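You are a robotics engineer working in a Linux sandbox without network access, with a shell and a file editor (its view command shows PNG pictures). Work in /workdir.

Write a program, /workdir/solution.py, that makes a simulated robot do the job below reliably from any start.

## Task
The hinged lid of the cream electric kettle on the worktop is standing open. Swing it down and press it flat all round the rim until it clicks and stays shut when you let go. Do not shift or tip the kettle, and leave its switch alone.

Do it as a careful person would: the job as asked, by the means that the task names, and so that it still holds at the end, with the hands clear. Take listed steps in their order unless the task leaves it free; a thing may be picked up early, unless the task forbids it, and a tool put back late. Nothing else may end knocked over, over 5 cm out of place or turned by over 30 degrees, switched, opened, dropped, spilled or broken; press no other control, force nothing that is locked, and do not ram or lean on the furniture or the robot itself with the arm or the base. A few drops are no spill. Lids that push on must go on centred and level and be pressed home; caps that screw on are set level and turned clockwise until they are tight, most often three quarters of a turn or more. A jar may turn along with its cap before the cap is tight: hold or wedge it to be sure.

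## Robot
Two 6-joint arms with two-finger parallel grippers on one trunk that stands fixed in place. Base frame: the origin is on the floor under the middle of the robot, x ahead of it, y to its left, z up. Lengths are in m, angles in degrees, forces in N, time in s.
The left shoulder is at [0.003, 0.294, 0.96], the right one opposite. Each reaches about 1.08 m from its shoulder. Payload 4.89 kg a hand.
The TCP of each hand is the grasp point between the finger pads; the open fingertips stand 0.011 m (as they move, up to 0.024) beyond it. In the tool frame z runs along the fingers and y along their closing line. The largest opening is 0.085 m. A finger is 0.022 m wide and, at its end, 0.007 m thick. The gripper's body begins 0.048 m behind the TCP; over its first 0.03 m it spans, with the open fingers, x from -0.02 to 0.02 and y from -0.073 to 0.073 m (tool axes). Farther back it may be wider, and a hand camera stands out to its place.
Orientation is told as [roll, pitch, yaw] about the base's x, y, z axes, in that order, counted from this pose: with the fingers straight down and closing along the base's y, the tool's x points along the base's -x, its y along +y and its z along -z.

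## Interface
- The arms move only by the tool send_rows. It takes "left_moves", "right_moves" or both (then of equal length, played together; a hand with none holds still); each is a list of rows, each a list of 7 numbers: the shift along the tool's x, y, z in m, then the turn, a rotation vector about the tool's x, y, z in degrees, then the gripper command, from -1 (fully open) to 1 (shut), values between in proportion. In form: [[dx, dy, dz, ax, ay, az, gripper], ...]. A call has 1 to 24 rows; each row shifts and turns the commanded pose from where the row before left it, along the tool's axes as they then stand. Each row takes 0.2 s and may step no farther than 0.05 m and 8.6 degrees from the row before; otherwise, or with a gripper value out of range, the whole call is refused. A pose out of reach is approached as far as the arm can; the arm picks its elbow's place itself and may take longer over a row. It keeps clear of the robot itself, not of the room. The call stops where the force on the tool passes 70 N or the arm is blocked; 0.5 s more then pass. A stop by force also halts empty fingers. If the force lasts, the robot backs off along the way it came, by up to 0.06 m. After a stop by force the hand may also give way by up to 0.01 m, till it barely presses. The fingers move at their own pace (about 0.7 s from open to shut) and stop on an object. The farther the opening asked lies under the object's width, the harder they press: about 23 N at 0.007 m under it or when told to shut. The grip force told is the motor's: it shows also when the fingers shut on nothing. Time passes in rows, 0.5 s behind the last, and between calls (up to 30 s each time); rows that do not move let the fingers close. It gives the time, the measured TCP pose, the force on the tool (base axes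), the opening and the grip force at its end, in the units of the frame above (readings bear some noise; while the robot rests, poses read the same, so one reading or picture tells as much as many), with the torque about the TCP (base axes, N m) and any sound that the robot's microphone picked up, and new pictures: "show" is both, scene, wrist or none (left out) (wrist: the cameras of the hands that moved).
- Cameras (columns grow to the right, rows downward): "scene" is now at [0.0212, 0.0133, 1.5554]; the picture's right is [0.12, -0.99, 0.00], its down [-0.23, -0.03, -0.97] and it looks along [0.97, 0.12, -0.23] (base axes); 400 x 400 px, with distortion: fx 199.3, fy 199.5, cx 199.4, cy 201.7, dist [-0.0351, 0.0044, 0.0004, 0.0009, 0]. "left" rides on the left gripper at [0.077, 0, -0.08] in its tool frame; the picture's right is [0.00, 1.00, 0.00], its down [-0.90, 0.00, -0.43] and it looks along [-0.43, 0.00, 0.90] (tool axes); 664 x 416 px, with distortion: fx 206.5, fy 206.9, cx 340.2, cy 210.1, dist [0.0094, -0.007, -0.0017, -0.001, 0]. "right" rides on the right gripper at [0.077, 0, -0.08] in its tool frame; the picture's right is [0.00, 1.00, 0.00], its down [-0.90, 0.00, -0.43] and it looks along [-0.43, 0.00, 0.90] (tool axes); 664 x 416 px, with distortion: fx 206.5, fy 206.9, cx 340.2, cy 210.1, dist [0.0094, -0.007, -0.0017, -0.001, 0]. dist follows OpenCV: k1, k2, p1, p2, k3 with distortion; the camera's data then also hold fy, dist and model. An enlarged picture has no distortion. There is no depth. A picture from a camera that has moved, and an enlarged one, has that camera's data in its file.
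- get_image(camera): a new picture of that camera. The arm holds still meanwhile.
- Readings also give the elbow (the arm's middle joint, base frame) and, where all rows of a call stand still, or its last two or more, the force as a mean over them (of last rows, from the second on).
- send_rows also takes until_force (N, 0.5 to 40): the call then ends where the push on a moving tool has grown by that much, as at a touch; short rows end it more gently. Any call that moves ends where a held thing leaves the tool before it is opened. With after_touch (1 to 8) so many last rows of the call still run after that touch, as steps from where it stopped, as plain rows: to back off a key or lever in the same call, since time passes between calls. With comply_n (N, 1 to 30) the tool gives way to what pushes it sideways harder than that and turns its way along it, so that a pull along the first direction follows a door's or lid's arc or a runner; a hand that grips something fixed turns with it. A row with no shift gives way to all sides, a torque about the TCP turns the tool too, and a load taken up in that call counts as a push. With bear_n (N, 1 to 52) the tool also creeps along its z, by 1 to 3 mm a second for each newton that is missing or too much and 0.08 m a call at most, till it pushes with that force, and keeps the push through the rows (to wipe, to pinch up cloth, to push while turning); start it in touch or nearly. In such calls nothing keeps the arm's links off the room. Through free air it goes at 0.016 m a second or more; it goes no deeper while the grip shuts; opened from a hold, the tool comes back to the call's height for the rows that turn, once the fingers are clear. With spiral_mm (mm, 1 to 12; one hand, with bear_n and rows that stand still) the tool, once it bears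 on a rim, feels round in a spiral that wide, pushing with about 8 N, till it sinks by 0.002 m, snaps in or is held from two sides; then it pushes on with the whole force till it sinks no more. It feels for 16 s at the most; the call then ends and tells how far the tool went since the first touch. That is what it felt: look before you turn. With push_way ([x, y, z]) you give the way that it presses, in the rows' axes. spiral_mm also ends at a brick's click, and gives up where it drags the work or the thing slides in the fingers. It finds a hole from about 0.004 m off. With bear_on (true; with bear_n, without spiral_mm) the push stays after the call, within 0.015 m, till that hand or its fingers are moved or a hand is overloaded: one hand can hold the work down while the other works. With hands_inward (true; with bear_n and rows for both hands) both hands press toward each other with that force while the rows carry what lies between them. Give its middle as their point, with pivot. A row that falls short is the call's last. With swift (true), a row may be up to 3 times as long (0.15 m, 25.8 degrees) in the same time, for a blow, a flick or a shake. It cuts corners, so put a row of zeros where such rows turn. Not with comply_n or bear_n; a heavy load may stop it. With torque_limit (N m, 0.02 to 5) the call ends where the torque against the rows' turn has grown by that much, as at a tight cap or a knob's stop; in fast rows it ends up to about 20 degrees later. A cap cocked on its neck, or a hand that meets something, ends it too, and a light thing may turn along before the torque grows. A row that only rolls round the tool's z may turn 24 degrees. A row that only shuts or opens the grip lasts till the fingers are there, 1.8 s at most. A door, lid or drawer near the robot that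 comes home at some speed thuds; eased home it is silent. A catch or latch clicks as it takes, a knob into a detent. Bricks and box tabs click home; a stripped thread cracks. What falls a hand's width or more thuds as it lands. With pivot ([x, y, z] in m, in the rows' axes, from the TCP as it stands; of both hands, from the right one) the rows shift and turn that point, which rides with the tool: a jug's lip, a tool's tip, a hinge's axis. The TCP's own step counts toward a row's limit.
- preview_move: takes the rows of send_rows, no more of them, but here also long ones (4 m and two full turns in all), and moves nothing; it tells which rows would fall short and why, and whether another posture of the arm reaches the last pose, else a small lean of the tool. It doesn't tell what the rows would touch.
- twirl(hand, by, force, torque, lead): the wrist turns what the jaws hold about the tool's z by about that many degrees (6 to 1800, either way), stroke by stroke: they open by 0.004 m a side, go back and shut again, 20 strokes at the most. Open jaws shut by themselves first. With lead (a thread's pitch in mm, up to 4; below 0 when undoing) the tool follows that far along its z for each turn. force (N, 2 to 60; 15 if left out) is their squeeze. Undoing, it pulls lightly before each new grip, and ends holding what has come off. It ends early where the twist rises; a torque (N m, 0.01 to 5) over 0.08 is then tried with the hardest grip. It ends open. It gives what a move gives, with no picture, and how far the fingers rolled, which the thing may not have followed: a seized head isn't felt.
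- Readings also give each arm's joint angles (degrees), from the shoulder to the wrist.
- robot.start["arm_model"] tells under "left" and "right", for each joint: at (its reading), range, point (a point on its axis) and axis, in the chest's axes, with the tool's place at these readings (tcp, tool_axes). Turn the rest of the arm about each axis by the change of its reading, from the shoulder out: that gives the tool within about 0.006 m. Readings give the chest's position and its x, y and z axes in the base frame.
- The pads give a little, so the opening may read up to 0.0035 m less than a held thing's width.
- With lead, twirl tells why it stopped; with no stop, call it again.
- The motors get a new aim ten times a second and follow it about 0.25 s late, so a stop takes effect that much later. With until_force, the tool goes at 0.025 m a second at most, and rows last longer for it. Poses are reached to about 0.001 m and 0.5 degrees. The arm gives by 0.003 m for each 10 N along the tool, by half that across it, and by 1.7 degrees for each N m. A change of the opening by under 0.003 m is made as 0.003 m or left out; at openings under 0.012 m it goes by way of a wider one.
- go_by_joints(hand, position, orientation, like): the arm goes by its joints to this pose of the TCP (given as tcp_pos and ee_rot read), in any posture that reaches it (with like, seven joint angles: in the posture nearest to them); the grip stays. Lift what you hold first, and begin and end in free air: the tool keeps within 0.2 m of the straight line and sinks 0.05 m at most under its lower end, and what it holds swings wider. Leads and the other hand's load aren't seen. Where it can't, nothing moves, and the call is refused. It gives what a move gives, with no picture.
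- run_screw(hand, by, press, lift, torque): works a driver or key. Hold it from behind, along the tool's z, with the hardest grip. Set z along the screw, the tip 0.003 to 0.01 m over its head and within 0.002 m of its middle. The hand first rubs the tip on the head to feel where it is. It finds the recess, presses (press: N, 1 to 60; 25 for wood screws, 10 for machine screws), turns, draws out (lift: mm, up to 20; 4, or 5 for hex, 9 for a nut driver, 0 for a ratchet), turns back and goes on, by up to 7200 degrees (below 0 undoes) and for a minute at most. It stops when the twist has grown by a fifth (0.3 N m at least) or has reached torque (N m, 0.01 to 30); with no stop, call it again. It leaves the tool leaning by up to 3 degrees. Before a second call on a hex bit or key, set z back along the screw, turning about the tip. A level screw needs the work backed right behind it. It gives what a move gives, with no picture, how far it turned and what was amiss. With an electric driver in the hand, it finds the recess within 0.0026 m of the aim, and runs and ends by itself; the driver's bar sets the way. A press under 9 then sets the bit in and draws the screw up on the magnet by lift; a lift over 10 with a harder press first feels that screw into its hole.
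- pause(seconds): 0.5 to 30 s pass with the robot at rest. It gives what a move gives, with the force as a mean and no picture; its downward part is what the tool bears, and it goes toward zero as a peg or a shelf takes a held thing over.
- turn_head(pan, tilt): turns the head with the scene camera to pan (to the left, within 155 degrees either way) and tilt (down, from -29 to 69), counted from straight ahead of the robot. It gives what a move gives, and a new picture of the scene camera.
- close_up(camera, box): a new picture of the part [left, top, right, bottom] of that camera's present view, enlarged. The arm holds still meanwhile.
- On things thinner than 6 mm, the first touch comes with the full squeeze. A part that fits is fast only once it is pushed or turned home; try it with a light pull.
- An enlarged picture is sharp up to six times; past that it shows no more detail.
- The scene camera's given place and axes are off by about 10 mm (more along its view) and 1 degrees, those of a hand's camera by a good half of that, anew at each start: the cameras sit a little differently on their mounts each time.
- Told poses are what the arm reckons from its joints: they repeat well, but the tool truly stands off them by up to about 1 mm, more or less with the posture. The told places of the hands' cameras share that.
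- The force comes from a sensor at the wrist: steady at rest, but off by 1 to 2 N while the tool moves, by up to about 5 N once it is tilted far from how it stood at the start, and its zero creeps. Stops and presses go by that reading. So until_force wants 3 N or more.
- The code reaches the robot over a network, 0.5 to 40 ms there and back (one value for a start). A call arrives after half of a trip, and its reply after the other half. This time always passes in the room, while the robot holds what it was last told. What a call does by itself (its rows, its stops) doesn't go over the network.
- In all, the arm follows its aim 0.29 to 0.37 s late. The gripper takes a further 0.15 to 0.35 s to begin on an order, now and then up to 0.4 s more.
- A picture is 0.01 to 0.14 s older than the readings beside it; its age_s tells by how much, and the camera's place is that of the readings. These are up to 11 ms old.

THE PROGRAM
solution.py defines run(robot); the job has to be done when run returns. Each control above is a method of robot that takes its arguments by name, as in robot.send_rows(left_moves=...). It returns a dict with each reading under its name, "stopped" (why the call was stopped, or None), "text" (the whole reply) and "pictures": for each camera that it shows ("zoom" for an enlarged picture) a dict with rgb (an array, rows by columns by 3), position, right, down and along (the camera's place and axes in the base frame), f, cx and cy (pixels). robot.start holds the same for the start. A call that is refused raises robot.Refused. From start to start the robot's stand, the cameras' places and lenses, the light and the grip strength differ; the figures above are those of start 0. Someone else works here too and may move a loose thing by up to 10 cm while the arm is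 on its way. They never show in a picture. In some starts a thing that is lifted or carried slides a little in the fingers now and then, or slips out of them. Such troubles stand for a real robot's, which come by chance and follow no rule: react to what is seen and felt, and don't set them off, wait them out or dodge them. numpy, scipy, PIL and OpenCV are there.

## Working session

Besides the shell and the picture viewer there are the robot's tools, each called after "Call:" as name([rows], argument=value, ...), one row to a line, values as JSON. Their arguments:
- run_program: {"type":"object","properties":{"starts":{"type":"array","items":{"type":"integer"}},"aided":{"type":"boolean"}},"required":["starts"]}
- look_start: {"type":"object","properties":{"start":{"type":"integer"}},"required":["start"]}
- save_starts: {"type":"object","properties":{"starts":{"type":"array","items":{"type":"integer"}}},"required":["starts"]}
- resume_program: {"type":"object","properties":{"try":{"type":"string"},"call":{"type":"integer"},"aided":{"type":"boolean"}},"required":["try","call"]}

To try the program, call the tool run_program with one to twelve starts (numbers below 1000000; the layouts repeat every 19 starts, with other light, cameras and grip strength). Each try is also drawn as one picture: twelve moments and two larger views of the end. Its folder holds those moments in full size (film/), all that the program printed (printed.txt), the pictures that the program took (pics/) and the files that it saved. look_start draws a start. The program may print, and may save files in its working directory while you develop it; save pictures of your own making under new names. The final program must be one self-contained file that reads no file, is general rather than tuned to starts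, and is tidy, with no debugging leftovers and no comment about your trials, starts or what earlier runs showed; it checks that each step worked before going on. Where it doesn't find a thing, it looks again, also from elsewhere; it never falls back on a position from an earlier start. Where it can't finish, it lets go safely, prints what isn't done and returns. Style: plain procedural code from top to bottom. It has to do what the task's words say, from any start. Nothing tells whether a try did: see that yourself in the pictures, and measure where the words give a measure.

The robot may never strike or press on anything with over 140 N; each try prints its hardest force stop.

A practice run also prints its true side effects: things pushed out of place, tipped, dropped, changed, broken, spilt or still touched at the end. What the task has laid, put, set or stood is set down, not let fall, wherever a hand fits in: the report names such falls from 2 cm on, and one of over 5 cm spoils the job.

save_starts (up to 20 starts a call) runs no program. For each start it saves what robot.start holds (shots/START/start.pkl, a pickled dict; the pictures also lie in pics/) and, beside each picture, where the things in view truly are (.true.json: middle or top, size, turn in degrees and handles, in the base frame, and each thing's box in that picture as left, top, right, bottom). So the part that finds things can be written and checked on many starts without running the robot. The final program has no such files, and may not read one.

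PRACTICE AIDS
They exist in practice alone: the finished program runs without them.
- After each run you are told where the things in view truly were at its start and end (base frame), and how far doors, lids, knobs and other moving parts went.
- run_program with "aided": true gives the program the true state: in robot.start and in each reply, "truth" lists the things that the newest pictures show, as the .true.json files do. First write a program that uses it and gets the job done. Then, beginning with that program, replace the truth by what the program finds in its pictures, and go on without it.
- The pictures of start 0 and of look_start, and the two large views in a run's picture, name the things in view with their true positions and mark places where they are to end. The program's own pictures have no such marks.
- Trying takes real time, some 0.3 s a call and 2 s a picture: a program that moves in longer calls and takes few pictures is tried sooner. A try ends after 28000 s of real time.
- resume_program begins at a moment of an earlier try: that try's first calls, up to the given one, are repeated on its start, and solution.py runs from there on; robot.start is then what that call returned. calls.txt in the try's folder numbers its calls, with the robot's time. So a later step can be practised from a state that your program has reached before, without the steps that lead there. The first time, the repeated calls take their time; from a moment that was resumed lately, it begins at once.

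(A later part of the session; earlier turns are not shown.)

Call:
run_program(starts=[1,2,5,8,9,12,14,15,16,17,18,19])

```text
start 1: the program ran to its end; ended at 93 s after 52 calls; force stops 0; side effects: none; picture: runs/010_start1/film.png
truly, at the start (base frame, m): kettle lid middle [0.821, 0.004, 1.186], turned to 82.0 degrees (shut 0.0, open 82.0)
truly, at the end (base frame, m): kettle lid middle [0.82, 0.054, 1.129], turned to -0.0 degrees (shut 0.0, open 82.0)
truly, parts that move: kettle lid turns from 0 (shut) to 82 (open) degrees: 82 at the start, -0 to 82 on the way, -0 at the end; kettle switch turns from 0 (shut) to 14 (open) degrees: 0 at the start, 0 to 0 on the way, 0 at the end
The lid is shut, has clicked and stays down.

start 2: the program ran to its end; ended at 96 s after 52 calls; force stops 0; side effects: none; picture: runs/010_start2/film.png
truly, at the start (base frame, m): kettle lid middle [0.871, 0.005, 1.186], turned to 82.0 degrees (shut 0.0, open 82.0)
truly, at the end (base frame, m): kettle lid middle [0.87, 0.055, 1.129], turned to -0.0 degrees (shut 0.0, open 82.0)
truly, parts that move: kettle lid turns from 0 (shut) to 82 (open) degrees: 82 at the start, -0 to 82 on the way, -0 at the end; kettle switch turns from 0 (shut) to 14 (open) degrees: 0 at the start, 0 to 0 on the way, 0 at the end
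The lid is shut, has clicked and stays down.

start 5: the program ran to its end; ended at 93 s after 52 calls; force stops 0; side effects: none; picture: runs/010_start5/film.png
truly, at the start (base frame, m): kettle lid middle [0.871, 0.004, 1.186], turned to 82.0 degrees (shut 0.0, open 82.0)
truly, at the end (base frame, m): kettle lid middle [0.87, 0.054, 1.129], turned to -0.0 degrees (shut 0.0, open 82.0)
truly, parts that move: kettle lid turns from 0 (shut) to 82 (open) degrees: 82 at the start, -0 to 82 on the way, -0 at the end; kettle switch turns from 0 (shut) to 14 (open) degrees: 0 at the start, 0 to 0 on the way, 0 at the end
The lid is shut, has clicked and stays down.

start 8: the program ran to its end; ended at 93 s after 52 calls; force stops 0; side effects: none; picture: runs/010_start8/film.png
truly, at the start (base frame, m): kettle lid middle [0.871, 0.004, 1.186], turned to 82.0 degrees (shut 0.0, open 82.0)
truly, at the end (base frame, m): kettle lid middle [0.87, 0.054, 1.129], turned to -0.0 degrees (shut 0.0, open 82.0)
truly, parts that move: kettle lid turns from 0 (shut) to 82 (open) degrees: 82 at the start, -0 to 82 on the way, -0 at the end; kettle switch turns from 0 (shut) to 14 (open) degrees: 0 at the start, 0 to 0 on the way, 0 at the end
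The lid is shut, has clicked and stays down.

start 9: the program ran to its end; ended at 93 s after 52 calls; force stops 0; side effects: none; picture: runs/010_start9/film.png
truly, at the start (base frame, m): kettle lid middle [0.871, 0.004, 1.186], turned to 82.0 degrees (shut 0.0, open 82.0)
truly, at the end (base frame, m): kettle lid middle [0.87, 0.054, 1.129], turned to -0.0 degrees (shut 0.0, open 82.0)
truly, parts that move: kettle lid turns from 0 (shut) to 82 (open) degrees: 82 at the start, -0 to 82 on the way, -0 at the end; kettle switch turns from 0 (shut) to 14 (open) degrees: 0 at the start, 0 to 0 on the way, 0 at the end
The lid is shut, has clicked and stays down.

start 12: the program ran to its end; ended at 95 s after 52 calls; force stops 0; side effects: none; picture: runs/010_start12/film.png
truly, at the start (base frame, m): kettle lid middle [0.871, 0.004, 1.186], turned to 82.0 degrees (shut 0.0, open 82.0)
truly, at the end (base frame, m): kettle lid middle [0.87, 0.054, 1.129], turned to -0.0 degrees (shut 0.0, open 82.0)
truly, parts that move: kettle lid turns from 0 (shut) to 82 (open) degrees: 82 at the start, -0 to 82 on the way, -0 at the end; kettle switch turns from 0 (shut) to 14 (open) degrees: 0 at the start, 0 to 0 on the way, 0 at the end
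The lid is shut, has clicked and stays down.

start 14: the program ran to its end; ended at 93 s after 52 calls; force stops 0; side effects: none; picture: runs/010_start14/film.png
truly, at the start (base frame, m): kettle lid middle [0.871, 0.004, 1.186], turned to 82.0 degrees (shut 0.0, open 82.0)
truly, at the end (base frame, m): kettle lid middle [0.87, 0.054, 1.129], turned to -0.0 degrees (shut 0.0, open 82.0)
truly, parts that move: kettle lid turns from 0 (shut) to 82 (open) degrees: 82 at the start, -0 to 82 on the way, -0 at the end; kettle switch turns from 0 (shut) to 14 (open) degrees: 0 at the start, 0 to 0 on the way, 0 at the end
The lid is shut, has clicked and stays down.

start 15: the program ran to its end; ended at 99 s after 52 calls; force stops 0; side effects: none; picture: runs/010_start15/film.png
truly, at the start (base frame, m): kettle lid middle [0.871, 0.004, 1.186], turned to 82.0 degrees (shut 0.0, open 82.0)
truly, at the end (base frame, m): kettle lid middle [0.87, 0.054, 1.129], turned to -0.0 degrees (shut 0.0, open 82.0)
truly, parts that move: kettle lid turns from 0 (shut) to 82 (open) degrees: 82 at the start, -0 to 82 on the way, -0 at the end; kettle switch turns from 0 (shut) to 14 (open) degrees: 0 at the start, 0 to 0 on the way, 0 at the end
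The lid is shut, has clicked and stays down.

start 16: the program ran to its end; ended at 97 s after 52 calls; force stops 0; side effects: none; picture: runs/010_start16/film.png
truly, at the start (base frame, m): kettle lid middle [0.871, 0.004, 1.186], turned to 82.0 degrees (shut 0.0, open 82.0)
truly, at the end (base frame, m): kettle lid middle [0.87, 0.054, 1.129], turned to -0.0 degrees (shut 0.0, open 82.0)
truly, parts that move: kettle lid turns from 0 (shut) to 82 (open) degrees: 82 at the start, -0 to 82 on the way, -0 at the end; kettle switch turns from 0 (shut) to 14 (open) degrees: 0 at the start, 0 to 0 on the way, 0 at the end
The lid is shut, has clicked and stays down.

start 17: the program ran to its end; ended at 98 s after 52 calls; force stops 0; side effects: none; picture: runs/010_start17/film.png
truly, at the start (base frame, m): kettle lid middle [0.871, 0.004, 1.186], turned to 82.0 degrees (shut 0.0, open 82.0)
truly, at the end (base frame, m): kettle lid middle [0.87, 0.054, 1.129], turned to -0.0 degrees (shut 0.0, open 82.0)
truly, parts that move: kettle lid turns from 0 (shut) to 82 (open) degrees: 82 at the start, -0 to 82 on the way, -0 at the end; kettle switch turns from 0 (shut) to 14 (open) degrees: 0 at the start, 0 to 0 on the way, 0 at the end
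The lid is shut, has clicked and stays down.

start 18: the program ran to its end; ended at 91 s after 52 calls; force stops 0; side effects: none; picture: runs/010_start18/film.png
truly, at the start (base frame, m): kettle lid middle [0.871, 0.004, 1.186], turned to 82.0 degrees (shut 0.0, open 82.0)
truly, at the end (base frame, m): kettle lid middle [0.87, 0.054, 1.129], turned to -0.0 degrees (shut 0.0, open 82.0)
truly, parts that move: kettle lid turns from 0 (shut) to 82 (open) degrees: 82 at the start, -0 to 82 on the way, -0 at the end; kettle switch turns from 0 (shut) to 14 (open) degrees: 0 at the start, 0 to 0 on the way, 0 at the end
The lid is shut, has clicked and stays down.

start 19: the program ran to its end; ended at 94 s after 52 calls; force stops 0; side effects: none; picture: runs/010_start19/film.png
truly, at the start (base frame, m): kettle lid middle [0.921, 0.005, 1.186], turned to 82.0 degrees (shut 0.0, open 82.0)
truly, at the end (base frame, m): kettle lid middle [0.92, 0.055, 1.129], turned to -0.0 degrees (shut 0.0, open 82.0)
truly, parts that move: kettle lid turns from 0 (shut) to 82 (open) degrees: 82 at the start, -0 to 82 on the way, -0 at the end; kettle switch turns from 0 (shut) to 14 (open) degrees: 0 at the start, 0 to 0 on the way, 0 at the end
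The lid is shut, has clicked and stays down.
```

```bash
cd /workdir && wc -l main.py && cat main.py
```

```text
410 main.py
"""Shut the kettle's lid: carry it down between the fingers, then press it home round the rim."""
import cv2
import numpy as np
from scipy.ndimage import map_coordinates
from scipy.optimize import least_squares
from scipy.spatial.transform import Rotation

UP = np.array([0.0, 0.0, 1.0])

# The kettle's shape in metres. Its "centre" is the middle of the rim, "spout" is the
# bearing of the spout and "tilt" is the angle of the lid, both in degrees.
BODY_TOP = (0.0605, -0.003)  # radius and height of the cream body's upper edge
BODY_FOOT = (0.0795, -0.1795)  # the same for its lower edge
HINGE_OUT, HINGE_UP = 0.062, 0.003
LID_RADIUS, LID_CUT, LID_EDGE, LID_DOME = 0.059, 0.044, 0.003, 0.008
KNOB_OUT, KNOB_RADIUS, KNOB_CAP = 0.0745, 0.0108, (0.0175, 0.025)

# The hand.
SIDE = {"left": 1, "right": -1}
FULL_OPENING = 0.085
TIP = 0.024  # from the TCP to the tips of the nearly shut fingers
CAMERA = np.array([0.077, 0.0, -0.08])
PITCH = -50  # slant at which the hand stays under the wall cupboards

# The job.
SEARCH_BOX = (0.5, -0.7, 0.95), (1.2, 0.7, 1.35)
CARRY_AT = (0.083, 0.036)  # fingertips on the lid: from the hinge, and off its middle line
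PRESS_AT = [(0.026, 0.035), (-0.028, 0.031), (-0.028, -0.031), (0.026, -0.035)]  # spoutward, nearward
PRESS_FORCES = (12, 20, 28)
SHUT_TILT, AJAR_TILT = 3, 14


# ---------------------------------------------------------------- geometry

def level(bearing):
    """The level unit vector(s) at a bearing in degrees."""
    a = np.radians(bearing)
    return np.stack([np.cos(a), np.sin(a), np.zeros_like(a)], -1)


def tool_axes(roll, pitch, yaw):
    turn = Rotation.from_euler("xyz", [roll, pitch, yaw], degrees=True)
    return turn.as_matrix() @ np.diag([-1.0, 1.0, -1.0])


def lid_frame(centre, spout, tilt):
    """The hinge's middle and, as rows, the axes along the lid, along the hinge and out of the lid."""
    ahead = level(spout)
    c, s = np.cos(np.radians(tilt)), np.sin(np.radians(tilt))
    hinge = centre - HINGE_OUT * ahead + HINGE_UP * UP
    return hinge, np.array([c * ahead + s * UP, level(spout + 90), c * UP - s * ahead])


def ring(out, radius, height):
    return [out, 0, height] + radius * level(np.arange(0.0, 360.0, 15.0))


def camera_axes(cam):
    return np.array([cam["right"], cam["down"], cam["along"]])


def project(cam, points):
    q = (points - cam["position"]) @ camera_axes(cam).T
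    x, y = (np.clip(q[..., i] / np.maximum(q[..., 2], 0.02), -2.5, 2.5) for i in (0, 1))
    k1, k2, p1, p2, k3 = cam.get("dist", np.zeros(5))
    rr = x * x + y * y
    gain = 1 + rr * (k1 + rr * (k2 + rr * k3))
    u = x * gain + 2 * p1 * x * y + p2 * (rr + 2 * x * x)
    v = y * gain + 2 * p2 * x * y + p1 * (rr + 2 * y * y)
    return np.stack([cam["f"] * u + cam["cx"], cam.get("fy", cam["f"]) * v + cam["cy"]], -1)


# ---------------------------------------------------------------- seeing the body

def brightness(cam, pixels):
    """The blue channel at these pixels (NaN outside the picture); cream stands out best in it."""
    image = cv2.GaussianBlur(cam["rgb"][..., 2].astype(np.float32), (0, 0), 0.7)
    return map_coordinates(image, [pixels[..., 1], pixels[..., 0]], order=1, cval=np.nan)


def body_outline(cam, centres, n):
    """n points each on the body's two sides, top and foot as the camera sees them, with outward normals."""
    (r_top, z_top), (r_foot, z_foot) = BODY_TOP, BODY_FOOT
    eye = cam["position"] - centres
    taper = (r_foot - r_top) / (z_top - z_foot)
    facing = np.degrees(np.arctan2(eye[..., 1], eye[..., 0]))
    cosine = (r_top - taper * eye[..., 2]) / np.hypot(eye[..., 0], eye[..., 1])
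    grazing = np.degrees(np.arccos(np.clip(cosine, -1, 1)))
    side, arc = np.linspace(0.25, 0.95, n), np.linspace(-0.7, 0.7, n)
    zero, one = np.zeros(n), np.ones(n)
    spokes = level(facing[..., None] + grazing[..., None] * np.r_[-one, one, arc, arc])
    down = np.r_[side, side, zero, one][:, None]
    points = spokes * (r_top + down * (r_foot - r_top)) + UP * (z_top + down * (z_foot - z_top))
    outward = spokes * np.r_[one, one, zero, zero][:, None] + UP * np.r_[zero, zero, one, -one][:, None]
    return centres[..., None, :] + points, outward


def body_scores(cam, centres):
    """How well a body at each centre is bright within and dark without along all four edges."""
    points, outward = body_outline(cam, centres, 6)
    inside, outside = (brightness(cam, project(cam, points + s * outward)) for s in (-0.009, 0.009))
    contrast = np.clip(2 * np.nan_to_num((inside - outside) / (inside + 20)), -1, 1)
    edges = contrast.reshape(len(centres), 4, -1).mean(-1)
    return (edges.mean(-1) + edges.min(-1)) / 2


def spot_body(cam, low, high):
    """The rough centre of the kettle within a box of space, or None."""
    grid = np.meshgrid(*(np.arange(a, b, 0.012) for a, b in zip(low, high)))
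    centres = np.stack(grid, -1).reshape(-1, 3)
    parts = np.array_split(centres, 1 + len(centres) // 20000)
    scores = np.concatenate([body_scores(cam, part) for part in parts])
    return centres[scores.argmax()] if scores.max() > 0.65 else None


def body_edges(cam, centre, reach, n):
    """Edge pixels within reach of the outline, their normals in metres a pixel, and their strength."""
    points, outward = body_outline(cam, centre, n)
    at = project(cam, points)
    across = np.gradient(at.reshape(4, n, 2), axis=1).reshape(-1, 2)[:, ::-1] * [1, -1]
    across /= np.linalg.norm(across, axis=1, keepdims=True) + 1e-9
    scale = np.sum(across * (project(cam, points + 0.001 * outward) - at), 1, keepdims=True) / 0.001 + 1e-9
    offsets = np.arange(-reach, reach, 0.00025)
    stride = (across * scale)[:, None]
    line = at[:, None] + offsets[:, None] * stride
    drop = brightness(cam, line - 0.001 * stride) - brightness(cam, line + 0.001 * stride)
    in_view = np.isfinite(drop).all(1)
    drop = np.nan_to_num(drop)
    best = (drop * np.exp(-(offsets / reach) ** 2)).argmax(1)
    # The steel rim may be as bright as the body, so along the top the first edge counts.
    peaks = drop[:, :-1] > np.maximum(drop[:, 1:], 0.2 * drop.max(1, keepdims=True))
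    best[2 * n:3 * n] = peaks[2 * n:3 * n].argmax(1)
    each = np.arange(len(at))
    return line[each, best], across / scale, np.where(in_view, drop[each, best], np.nan)


def fit_body(cam, centre, n=24):
    """The centre at which the outline lies on the picture's edges, or None if too few agree."""
    for reach in (0.02, 0.012, 0.008, 0.005):
        pixels, normals, strength = body_edges(cam, centre, reach, n)
        sharp = strength > 10

        def misfit_mm(c):
            return 1000 * sharp * np.sum((project(cam, body_outline(cam, c, n)[0]) - pixels) * normals, 1)

        fit = least_squares(misfit_mm, centre, loss="cauchy", f_scale=120 * reach, x_scale=0.01)
        centre = fit.x
    agreeing = np.sum(sharp & (np.abs(fit.fun) < 2))
    return centre if agreeing > max(n, 0.55 * np.isfinite(strength).sum()) else None


def merge_sightings(sightings):
    """Solve for the centre and for the camera's offset on its mount, which turns with the hand."""
    rows = [np.hstack([np.eye(3), camera_axes(cam).T]) for cam, _ in sightings]
    matrix = np.vstack(rows + [np.hstack([np.zeros((3, 3)), 0.2 * np.eye(3)])])
    wanted = np.concatenate([centre for _, centre in sightings] + [np.zeros(3)])
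    answer = np.linalg.lstsq(matrix, wanted, rcond=None)[0]
    return answer[:3], answer[3:]


# ---------------------------------------------------------------- seeing the lid

def silhouette(cam, points, n):
    """n evenly spaced pixels round the points' convex hull, with outward normals."""
    hull = cv2.convexHull(project(cam, points).astype(np.float32))[:, 0]
    sides = np.roll(hull, -1, 0) - hull
    lengths = np.linalg.norm(sides, axis=1) + 1e-6
    begins = np.cumsum(lengths) - lengths
    spots = (np.arange(n) + 0.5) / n * lengths.sum()
    side = np.searchsorted(begins, spots) - 1
    along = sides[side] / lengths[side, None]
    return hull[side] + along * (spots - begins[side])[:, None], along[:, ::-1] * [1, -1]


def lid_scores(cam, centre, guesses, n=40):
    """How well the dark lid and its knob show at each (spout, tilt)."""
    disc = np.vstack([ring(HINGE_OUT, LID_RADIUS, -LID_EDGE), ring(HINGE_OUT, LID_RADIUS, LID_EDGE),
                      ring(HINGE_OUT, 0.4 * LID_RADIUS, LID_DOME)])
    disc[:, 0] = np.minimum(disc[:, 0], HINGE_OUT + LID_CUT)
    knob = np.vstack([ring(KNOB_OUT, KNOB_RADIUS, height) for height in KNOB_CAP])
    at, outward = np.empty((2, len(guesses), 2, n, 2))
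    for i, (spout, tilt) in enumerate(guesses):
        hinge, axes = lid_frame(centre, spout, tilt)
        for j, shape in enumerate((disc, knob)):
            at[i, j], outward[i, j] = silhouette(cam, hinge + shape @ axes, n)
    gap = 0.002 * cam["f"] / ((centre - cam["position"]) @ cam["along"])
    inside, outside = (brightness(cam, at + s * outward) for s in (-gap, gap))
    contrast = np.clip(np.nan_to_num((outside - inside) / (outside + 20)) / 0.3, -1, 1)
    return contrast.mean(-1) @ [1.0, 0.7]


def fit_lid(sightings, spouts, tilts):
    """The (spout, tilt) that suits the pictures best, or None."""
    guesses = [(spout, tilt) for spout in spouts for tilt in tilts]
    scores = np.mean([lid_scores(cam, centre, guesses) for cam, centre in sightings], 0)
    return guesses[scores.argmax()] if scores.max() > 0.5 else None


# ---------------------------------------------------------------- moving

def tool_pose(state, hand):
    reply = state["reply"]
    return np.array(reply[hand + "_tcp_pos"], float), tool_axes(*reply[hand + "_ee_rot"])


def move(robot, state, hand, way, opening=0.0, step=0.04, **options):
    """Take the hand through the poses of the way. Returns "arrived", "touched" or "short"."""
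    here, axes = tool_pose(state, hand)
    grip = 1 - 2 * opening / FULL_OPENING
    rows = []
    for there, goal in way:
        turn = Rotation.from_matrix(axes.T @ goal).as_rotvec(degrees=True)
        n = int(max(np.linalg.norm(there - here) / step, np.linalg.norm(turn) / 7)) + 1
        for _ in range(n):
            rows.append(np.r_[axes.T @ (there - here) / n, turn / n, grip].tolist())
            axes = axes @ Rotation.from_rotvec(turn / n, degrees=True).as_matrix()
        here = there
    for first in range(0, len(rows), 24):
        reply = state["reply"] = robot.send_rows(**{hand + "_moves": rows[first:first + 24]}, **options)
        state["clicked"] |= "click" in reply["text"]
        if reply["stopped"]:
            return "touched" if "force" in reply["stopped"] else "short"
    return "arrived" if np.linalg.norm(tool_pose(state, hand)[0] - here) < 0.006 else "short"


def shift(robot, state, hand, by, opening=0.0, step=0.02, **options):
    here, axes = tool_pose(state, hand)
    return move(robot, state, hand, [(here + by, axes)], opening, step, **options)


def park(robot, state, hand):
    """Put the hand out to its side, clear of the worktop and of the head's view."""
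    pose = np.array([0.44, 0.3 * SIDE[hand], 1.33]), tool_axes(0, -25, 0)
    return move(robot, state, hand, [pose], FULL_OPENING)


# ---------------------------------------------------------------- looking

def sight(robot, camera, low, high):
    """An enlarged picture of the kettle and its centre in that picture, or None."""
    wide = robot.get_image(camera=camera)["pictures"][camera]
    centre = spot_body(wide, low, high)
    if centre is None:
        return None
    bounds = project(wide, centre + np.vstack([ring(0, 0.11, -0.2), ring(0, 0.11, 0.14)]))
    size = wide["rgb"].shape[1::-1]
    box = np.r_[np.clip(bounds.min(0), 0, size), np.clip(bounds.max(0), 0, size)]
    cam = robot.close_up(camera=camera, box=[int(edge) for edge in box])["pictures"]["zoom"]
    centre = fit_body(cam, centre)
    return None if centre is None else (cam, centre)


def search(robot, spout=None):
    """Find the kettle with the head, turned this way and that, or with a parked hand's camera."""
    views = [("scene", 0), ("left", None), ("right", None), ("scene", 30), ("scene", -30)]
    for camera, pan in views:
        if pan is not None:
            robot.turn_head(pan=pan, tilt=25)
        sighting = sight(robot, camera, *SEARCH_BOX)
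        if sighting is None:
            continue
        lid = fit_lid([sighting], range(0, 360, 4), range(40, 106, 2))
        if lid is not None or spout is not None:
            return {"centre": sighting[1], "spout": lid[0] if lid else spout}
    return None


def survey(robot, state, hand, kettle):
    """Measure the kettle and its lid from two sides with the hand's camera; None if that fails."""
    centre, sightings = kettle["centre"], []
    margin = np.array([0.14, 0.14, 0.05])
    for heading in (-30 * SIDE[hand], 15 * SIDE[hand]):
        axes = tool_axes(0, PITCH, heading)
        eye = centre - 0.34 * level(heading) + 0.17 * UP
        move(robot, state, hand, [(eye - axes @ CAMERA, axes)])
        sighting = sight(robot, hand, centre - margin, centre + margin)
        if sighting is None:
            return None
        sightings.append(sighting)
        centre = sighting[1]
    if np.linalg.norm(sightings[0][1] - sightings[1][1]) > 0.025:
        return None
    centre, mount = merge_sightings(sightings)
    lid = fit_lid(sightings, kettle["spout"] + np.arange(-14, 15, 2), range(0, 106, 2))
    if lid is None:
        return None
    spout = lid[0] if lid[1] > AJAR_TILT else kettle["spout"]
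    return {"centre": centre, "spout": spout, "tilt": lid[1], "mount": mount}


def still_there(robot, state, hand, kettle):
    """Whether the hand's camera, from close by, shows the body where it was measured."""
    doubted, state["doubted"] = state["doubted"], None
    if doubted is not None and np.linalg.norm(doubted - kettle["centre"]) < 0.008:
        return True  # a new survey has confirmed the place that the last close look doubted
    cam = robot.get_image(camera=hand)["pictures"][hand]
    expected = kettle["centre"] + kettle["mount"] @ camera_axes(cam)
    centre = fit_body(cam, expected)
    if centre is None or np.linalg.norm(centre - expected) > 0.015:
        state["doubted"] = kettle["centre"]
    return state["doubted"] is None


# ---------------------------------------------------------------- the two steps

def nearward(kettle):
    """1 if the hinge's axis, as lid_frame gives it, points toward the robot, else -1."""
    return -np.sign(level(kettle["spout"] + 90) @ kettle["centre"])


def carry_pose(kettle, tilt, back=0.0):
    """The pose with one finger over and one under the lid's near edge, drawn back by so much."""
    hinge, (along_lid, along_hinge, _) = lid_frame(kettle["centre"], kettle["spout"], tilt)
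    x, z = -along_lid, -nearward(kettle) * along_hinge
    position = hinge + CARRY_AT[0] * along_lid - (CARRY_AT[1] + TIP + back) * z
    return position, np.column_stack([x, np.cross(z, x), z])


def swing_down(robot, state, hand, kettle):
    """Lower the lid loosely between the fingers till the lower one meets the rim, then slip out."""
    wide, narrow = 0.06, 0.02
    # Starting a little ahead of the lid keeps the lower finger from forcing it against its stop.
    first = kettle["tilt"] - 7
    if move(robot, state, hand, [carry_pose(kettle, first, 0.16)], wide) != "arrived":
        return False
    going = (move(robot, state, hand, [carry_pose(kettle, first, 0.07)], wide, 0.01, until_force=5) == "arrived"
             and still_there(robot, state, hand, kettle)
             and move(robot, state, hand, [carry_pose(kettle, first)], wide, 0.004, until_force=5) == "arrived")
    opening = narrow if going else wide
    if going:
        shift(robot, state, hand, 0 * UP, narrow)
        arc = [carry_pose(kettle, tilt) for tilt in np.linspace(first, min(first, 28), 16)]
        going = move(robot, state, hand, arc, narrow, until_force=8) == "arrived"
    if going:
        arc = [carry_pose(kettle, tilt) for tilt in np.linspace(min(first, 27), 2, 24)]
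        move(robot, state, hand, arc, narrow, until_force=4)
        shift(robot, state, hand, 0.003 * UP, narrow)
    backward = -tool_pose(state, hand)[1][:, 2]
    shift(robot, state, hand, 0.04 * backward, opening, 0.004)
    shift(robot, state, hand, 0.08 * backward, opening)
    return going


def press_round(robot, state, hand, kettle, force):
    """Press straight down at spots round the rim, clear of the knob; True if all lie level."""
    spoutward = level(kettle["spout"])
    near = nearward(kettle) * level(kettle["spout"] + 90)
    heading = -near - 0.36 * spoutward
    axes = tool_axes(0, PITCH, np.degrees(np.arctan2(heading[1], heading[0])))
    lowest_edge = TIP * axes[:, 2] + 0.011 * axes[:, 0]
    hover = 0.04
    heights = []
    for a, b in PRESS_AT:
        spot = kettle["centre"] + a * spoutward + b * near + (HINGE_UP + LID_EDGE) * UP - lowest_edge
        if move(robot, state, hand, [(spot + hover * UP, axes)], step=0.01, until_force=6) != "arrived":
            break
        if not heights and not still_there(robot, state, hand, kettle):
            break
        move(robot, state, hand, [(spot + 0.014 * UP, axes)], step=0.006, until_force=6)
        if shift(robot, state, hand, -0.047 * UP, step=0.002, until_force=force) == "touched":
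            heights.append(tool_pose(state, hand)[0][2] - spot[2])
        shift(robot, state, hand, (spot[2] + hover - tool_pose(state, hand)[0][2]) * UP, step=0.01)
    shift(robot, state, hand, -0.1 * heading + 0.03 * UP)
    return len(heights) == len(PRESS_AT) and np.ptp(heights) < 0.004


# ---------------------------------------------------------------- the job

def shut_lid(robot, state):
    """Work till a fresh look shows the pressed lid shut. Returns what isn't done, or None."""
    for hand in SIDE:
        park(robot, state, hand)
    kettle = search(robot)
    if kettle is None:
        return "no kettle with an open lid was found"
    hand = state["hand"] = "left" if level(kettle["spout"])[1] > 0 else "right"

    undone, presses, flat = "the lid is still open", 0, False
    for _ in range(10):
        seen = survey(robot, state, hand, kettle)
        if seen is None:
            park(robot, state, hand)
            kettle = search(robot, kettle["spout"])
            if kettle is None:
                return "the kettle was lost from sight; " + undone
            continue
        kettle = seen
        if kettle["tilt"] > AJAR_TILT:
            undone, flat, state["clicked"] = "the lid is still open", False, False
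            swing_down(robot, state, hand, kettle)
            continue
        if kettle["tilt"] > SHUT_TILT or not flat:
            undone = "the lid is down, but not pressed flat all round"
        elif not state["clicked"]:
            undone = "the lid lies flat, but no click was heard"
        else:
            return None
        if presses == len(PRESS_FORCES):
            break
        flat = press_round(robot, state, hand, kettle, PRESS_FORCES[presses])
        presses += 1
    return undone


def run(robot):
    state = {"reply": robot.start, "hand": None, "clicked": False, "doubted": None}
    undone = shut_lid(robot, state)
    if state["hand"]:
        park(robot, state, state["hand"])
    print("Not done: " + undone if undone else "The lid is shut, has clicked and stays down.")
```

```bash
cd /workdir && ls runs; cat debug_tail.py; cat runs/010_start1/log.txt
```

```text
002_start1
003_start0
004_start0
005_start0
006_start0
007_start0
008_start0
008_start1
008_start10
008_start11
008_start13
008_start16
008_start2
008_start3
008_start4
008_start5
008_start6
008_start7
009_start0
010_start1
010_start12
010_start14
010_start15
010_start16
010_start17
010_start18
010_start19
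010_start2
010_start5
010_start8
010_start9


import pickle as _pk
_LOG=[]; _DATA=[]
def _wrap(name, fmt):
    f=globals()[name]
    def g(*a,**k):
        r=f(*a,**k); line=fmt(a,k,r)
        if line: _LOG.append(name[:6]+' '+line)
        return r
    globals()[name]=g
def _mv(a,k,r):
    rep=a[1]['reply']; h=a[2]
    t=[(x['name'][7:10],x.get('now',x.get('tilt')),x['centre']) for x in rep.get('truth') or [] if x['name'] in('kettle','kettle lid')]
    return f"{r} t={rep['time_s']} {rep[h+'_tcp_pos']} F{rep[h+'_wrist_force']} w{rep[h+'_gripper_width']} J{[round(j) for j in rep[h+'_joint angles']]} {rep.get('heard','')} {(rep['stopped'] or '')[:90] if r=='short' else (rep['stopped'] or '')[:18]} {t or ''}"
_wrap('move',_mv)
_wrap('survey',lambda a,k,r: str(r and {x:np.round(y,4).tolist() for x,y in r.items()}))
_wrap('search',lambda a,k,r: str(r and {x:np.round(y,4).tolist() for x,y in r.items()}))
_wrap('still_there',lambda a,k,r: str(r))
_wrap('fit_body',lambda a,k,r: _DATA.append(('body',a[0],a[1],r,len(_LOG))) or str(None if r is None else r.round(4)))
_wrap('swing_down',lambda a,k,r: str(r))
_wrap('press_round',lambda a,k,r: str(r))
_run=run
def run(robot):
    try: _run(robot)
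    finally:
        open('log.txt','w').write('\n'.join(_LOG)+'\n'); _pk.dump(_DATA,open('data.pkl','wb'))
_ls=lid_scores
def lid_scores(cam,centre,guesses,n=40):
    r=_ls(cam,centre,guesses,n); G=np.array(guesses); lo=G[:,1]<=3; hi=G[:,1]>14; mid=~lo&~hi
    _LOG.append('lidsc best %s %.2f | shut %.2f mid %.2f open %.2f'%(G[r.argmax()],r.max(),*[r[m].max() if m.any() else -1 for m in (lo,mid,hi)]))
    return r
move arrived t=1.7 [0.4393, 0.2997, 1.3307] F[-0.1, 0.1, -1.9] w0.0851 J[-3, -24, 0, 90, 90, 89, -2]   
move arrived t=3.3 [0.4399, -0.2998, 1.3298] F[-0.2, 0.7, 1.6] w0.0851 J[-3, -25, 0, 90, 91, 89, -3]   
fit_bo [0.8182 0.0589 1.1272]
lidsc best [88 80] 1.05 | shut -1.00 mid -1.00 open 1.05
search {'centre': [0.8182, 0.0589, 1.1272], 'spout': 88}
move arrived t=9.0 [0.6193, 0.173, 1.3045] F[-0.5, 1.2, -1.8] w0.0 J[3, -7, 0, 97, 136, 70, -19]   
fit_bo [0.8111 0.0578 1.1241]
move arrived t=11.1 [0.5896, -0.0019, 1.3026] F[-1.1, 0.7, -3.0] w0.0 J[40, 13, 0, 73, 121, 129, 43]   
fit_bo [0.8148 0.0533 1.1239]
lidsc best [92 76] 0.78 | shut 0.35 mid 0.12 open 0.78
lidsc best [88 80] 0.79 | shut 0.40 mid 0.52 open 0.79
survey {'centre': [0.8178, 0.0594, 1.124], 'spout': 88, 'tilt': 80, 'mount': [-0.0049, -0.0012, -0.0044]}
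move arrived t=13.5 [0.5964, 0.0299, 1.2061] F[-2.6, 1.2, -2.0] w0.0599 J[36, 22, 0, 107, 218, 124, 17]   
move arrived t=17.7 [0.6866, 0.0261, 1.2066] F[-2.5, 1.9, -2.3] w0.0599 J[31, 29, 0, 96, 215, 119, 17]   
fit_bo [0.8179 0.0556 1.124 ]
still_ True
move arrived t=22.0 [0.7565, 0.0234, 1.207] F[-3.4, 1.1, -2.9] w0.0599 J[28, 35, 0, 85, 211, 115, 17]   
move arrived t=23.5 [0.7565, 0.0234, 1.2069] F[-3.4, 1.3, -2.5] w0.0199 J[28, 35, 0, 85, 211, 115, 17]   
move arrived t=27.3 [0.7585, 0.073, 1.1665] F[-2.8, 2.0, -2.4] w0.0199 J[23, 35, 0, 93, 218, 111, 62]   
move touched t=30.8 [0.7579, 0.0799, 1.1489] F[-2.8, 2.5, 0.1] w0.0196 J[22, 36, 0, 94, 221, 111, 76]  stopped in row 15  
move arrived t=31.6 [0.758, 0.0795, 1.1509] F[-2.5, 1.5, -2.9] w0.0199 J[22, 36, 0, 94, 220, 110, 77]   
move arrived t=34.3 [0.7186, 0.0813, 1.1515] F[-1.5, 0.9, -2.9] w0.0199 J[24, 32, 0, 101, 223, 112, 77] click  
move arrived t=35.9 [0.6384, 0.084, 1.1516] F[-1.8, 1.7, -2.5] w0.0199 J[28, 26, 0, 112, 228, 115, 77]   
swing_ True
move arrived t=39.4 [0.6189, 0.1744, 1.3014] F[0.1, 1.1, -2.5] w0.0 J[3, -8, 0, 97, 136, 69, -18]   
fit_bo [0.8109 0.0577 1.1243]
move arrived t=41.6 [0.5899, -0.0028, 1.3015] F[-1.6, 1.0, -2.6] w0.0 J[40, 13, 0, 73, 121, 129, 43]   
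fit_bo [0.8147 0.0534 1.1245]
lidsc best [76  0] 0.44 | shut 0.44 mid 0.18 open 0.29
lidsc best [80  0] 1.11 | shut 1.11 mid 0.12 open 0.36
survey {'centre': [0.8174, 0.0596, 1.1244], 'spout': 88, 'tilt': 0, 'mount': [-0.0049, -0.0011, -0.0042]}
move arrived t=52.0 [0.7716, 0.0909, 1.1942] F[-1.0, 0.8, -0.8] w0.0 J[13, 19, 0, 84, 152, 83, -6]   
fit_bo [0.8144 0.0584 1.1268]
still_ True
move arrived t=53.8 [0.7735, 0.0913, 1.1677] F[-0.5, 0.3, -1.2] w0.0 J[13, 20, 0, 87, 156, 83, -6]   
move touched t=56.6 [0.7732, 0.0915, 1.1566] F[0.2, 0.7, -0.5] w0.0 J[13, 20, 0, 88, 159, 83, -6]  stopped in row 12  
move arrived t=58.1 [0.7736, 0.0913, 1.194] F[-0.8, 1.6, -2.2] w0.0 J[13, 19, 0, 84, 153, 83, -6]   
move arrived t=60.9 [0.775, 0.0373, 1.1936] F[-0.9, 1.2, -1.9] w0.0 J[18, 23, 0, 79, 151, 87, -3]   
move arrived t=62.5 [0.7753, 0.0366, 1.1685] F[-0.7, 0.9, -1.7] w0.0 J[18, 24, 0, 82, 155, 87, -2]   
move touched t=65.4 [0.7753, 0.0368, 1.1565] F[-1.0, 0.0, 1.3] w0.0 J[18, 24, 0, 83, 157, 87, -2]  stopped in row 12  
move arrived t=66.8 [0.7754, 0.0366, 1.1932] F[-0.6, 0.8, -1.9] w0.0 J[18, 23, 0, 79, 152, 87, -2]   
move arrived t=69.9 [0.8361, 0.0344, 1.1942] F[-1.2, 0.9, -2.3] w0.0 J[16, 30, 0, 67, 148, 86, -3]   
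move arrived t=71.6 [0.837, 0.0357, 1.169] F[-0.7, 1.0, -1.8] w0.0 J[16, 31, 0, 70, 151, 86, -4]   
move touched t=74.4 [0.8368, 0.0349, 1.1579] F[-0.5, 1.0, 0.5] w0.0 J[16, 32, 0, 71, 153, 86, -4]  stopped in row 11  
move arrived t=75.8 [0.8376, 0.0348, 1.1935] F[-0.3, 1.2, -2.9] w0.0 J[16, 31, 0, 67, 148, 86, -4]   
move arrived t=78.6 [0.8425, 0.0881, 1.1947] F[-0.7, 0.1, -2.4] w0.0 J[12, 28, 0, 71, 148, 82, -6]   
move arrived t=80.3 [0.8425, 0.0892, 1.1682] F[-1.3, 1.0, -1.6] w0.0 J[12, 29, 0, 74, 152, 82, -6]   
move touched t=83.1 [0.8428, 0.0892, 1.1574] F[-0.4, 0.3, 0.3] w0.0 J[12, 29, 0, 75, 154, 82, -6]  stopped in row 12  
move arrived t=84.6 [0.8428, 0.0885, 1.1936] F[-0.7, 0.0, -2.4] w0.0 J[12, 28, 0, 71, 149, 83, -7]   
move arrived t=86.4 [0.7449, 0.1282, 1.2236] F[0.2, 0.4, -2.3] w0.0 J[10, 13, 0, 88, 150, 81, -8]   
press_ True
move arrived t=87.8 [0.6188, 0.1743, 1.3019] F[0.5, 0.9, -1.8] w0.0 J[3, -8, 0, 97, 136, 69, -18]   
fit_bo [0.8107 0.0578 1.1242]
move arrived t=90.0 [0.5892, -0.0018, 1.3026] F[-1.0, 0.7, -3.1] w0.0 J[40, 13, 0, 73, 120, 129, 43]   
fit_bo [0.8142 0.0537 1.1243]
lidsc best [76  0] 0.47 | shut 0.47 mid 0.16 open 0.27
lidsc best [78  0] 1.13 | shut 1.13 mid 0.16 open 0.36
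survey {'centre': [0.8168, 0.0595, 1.1243], 'spout': 88, 'tilt': 0, 'mount': [-0.0046, -0.001, -0.004]}
move arrived t=92.9 [0.4401, 0.3, 1.3304] F[0.4, 0.1, -2.0] w0.0851 J[-3, -25, 0, 90, 91, 89, -3]   
```

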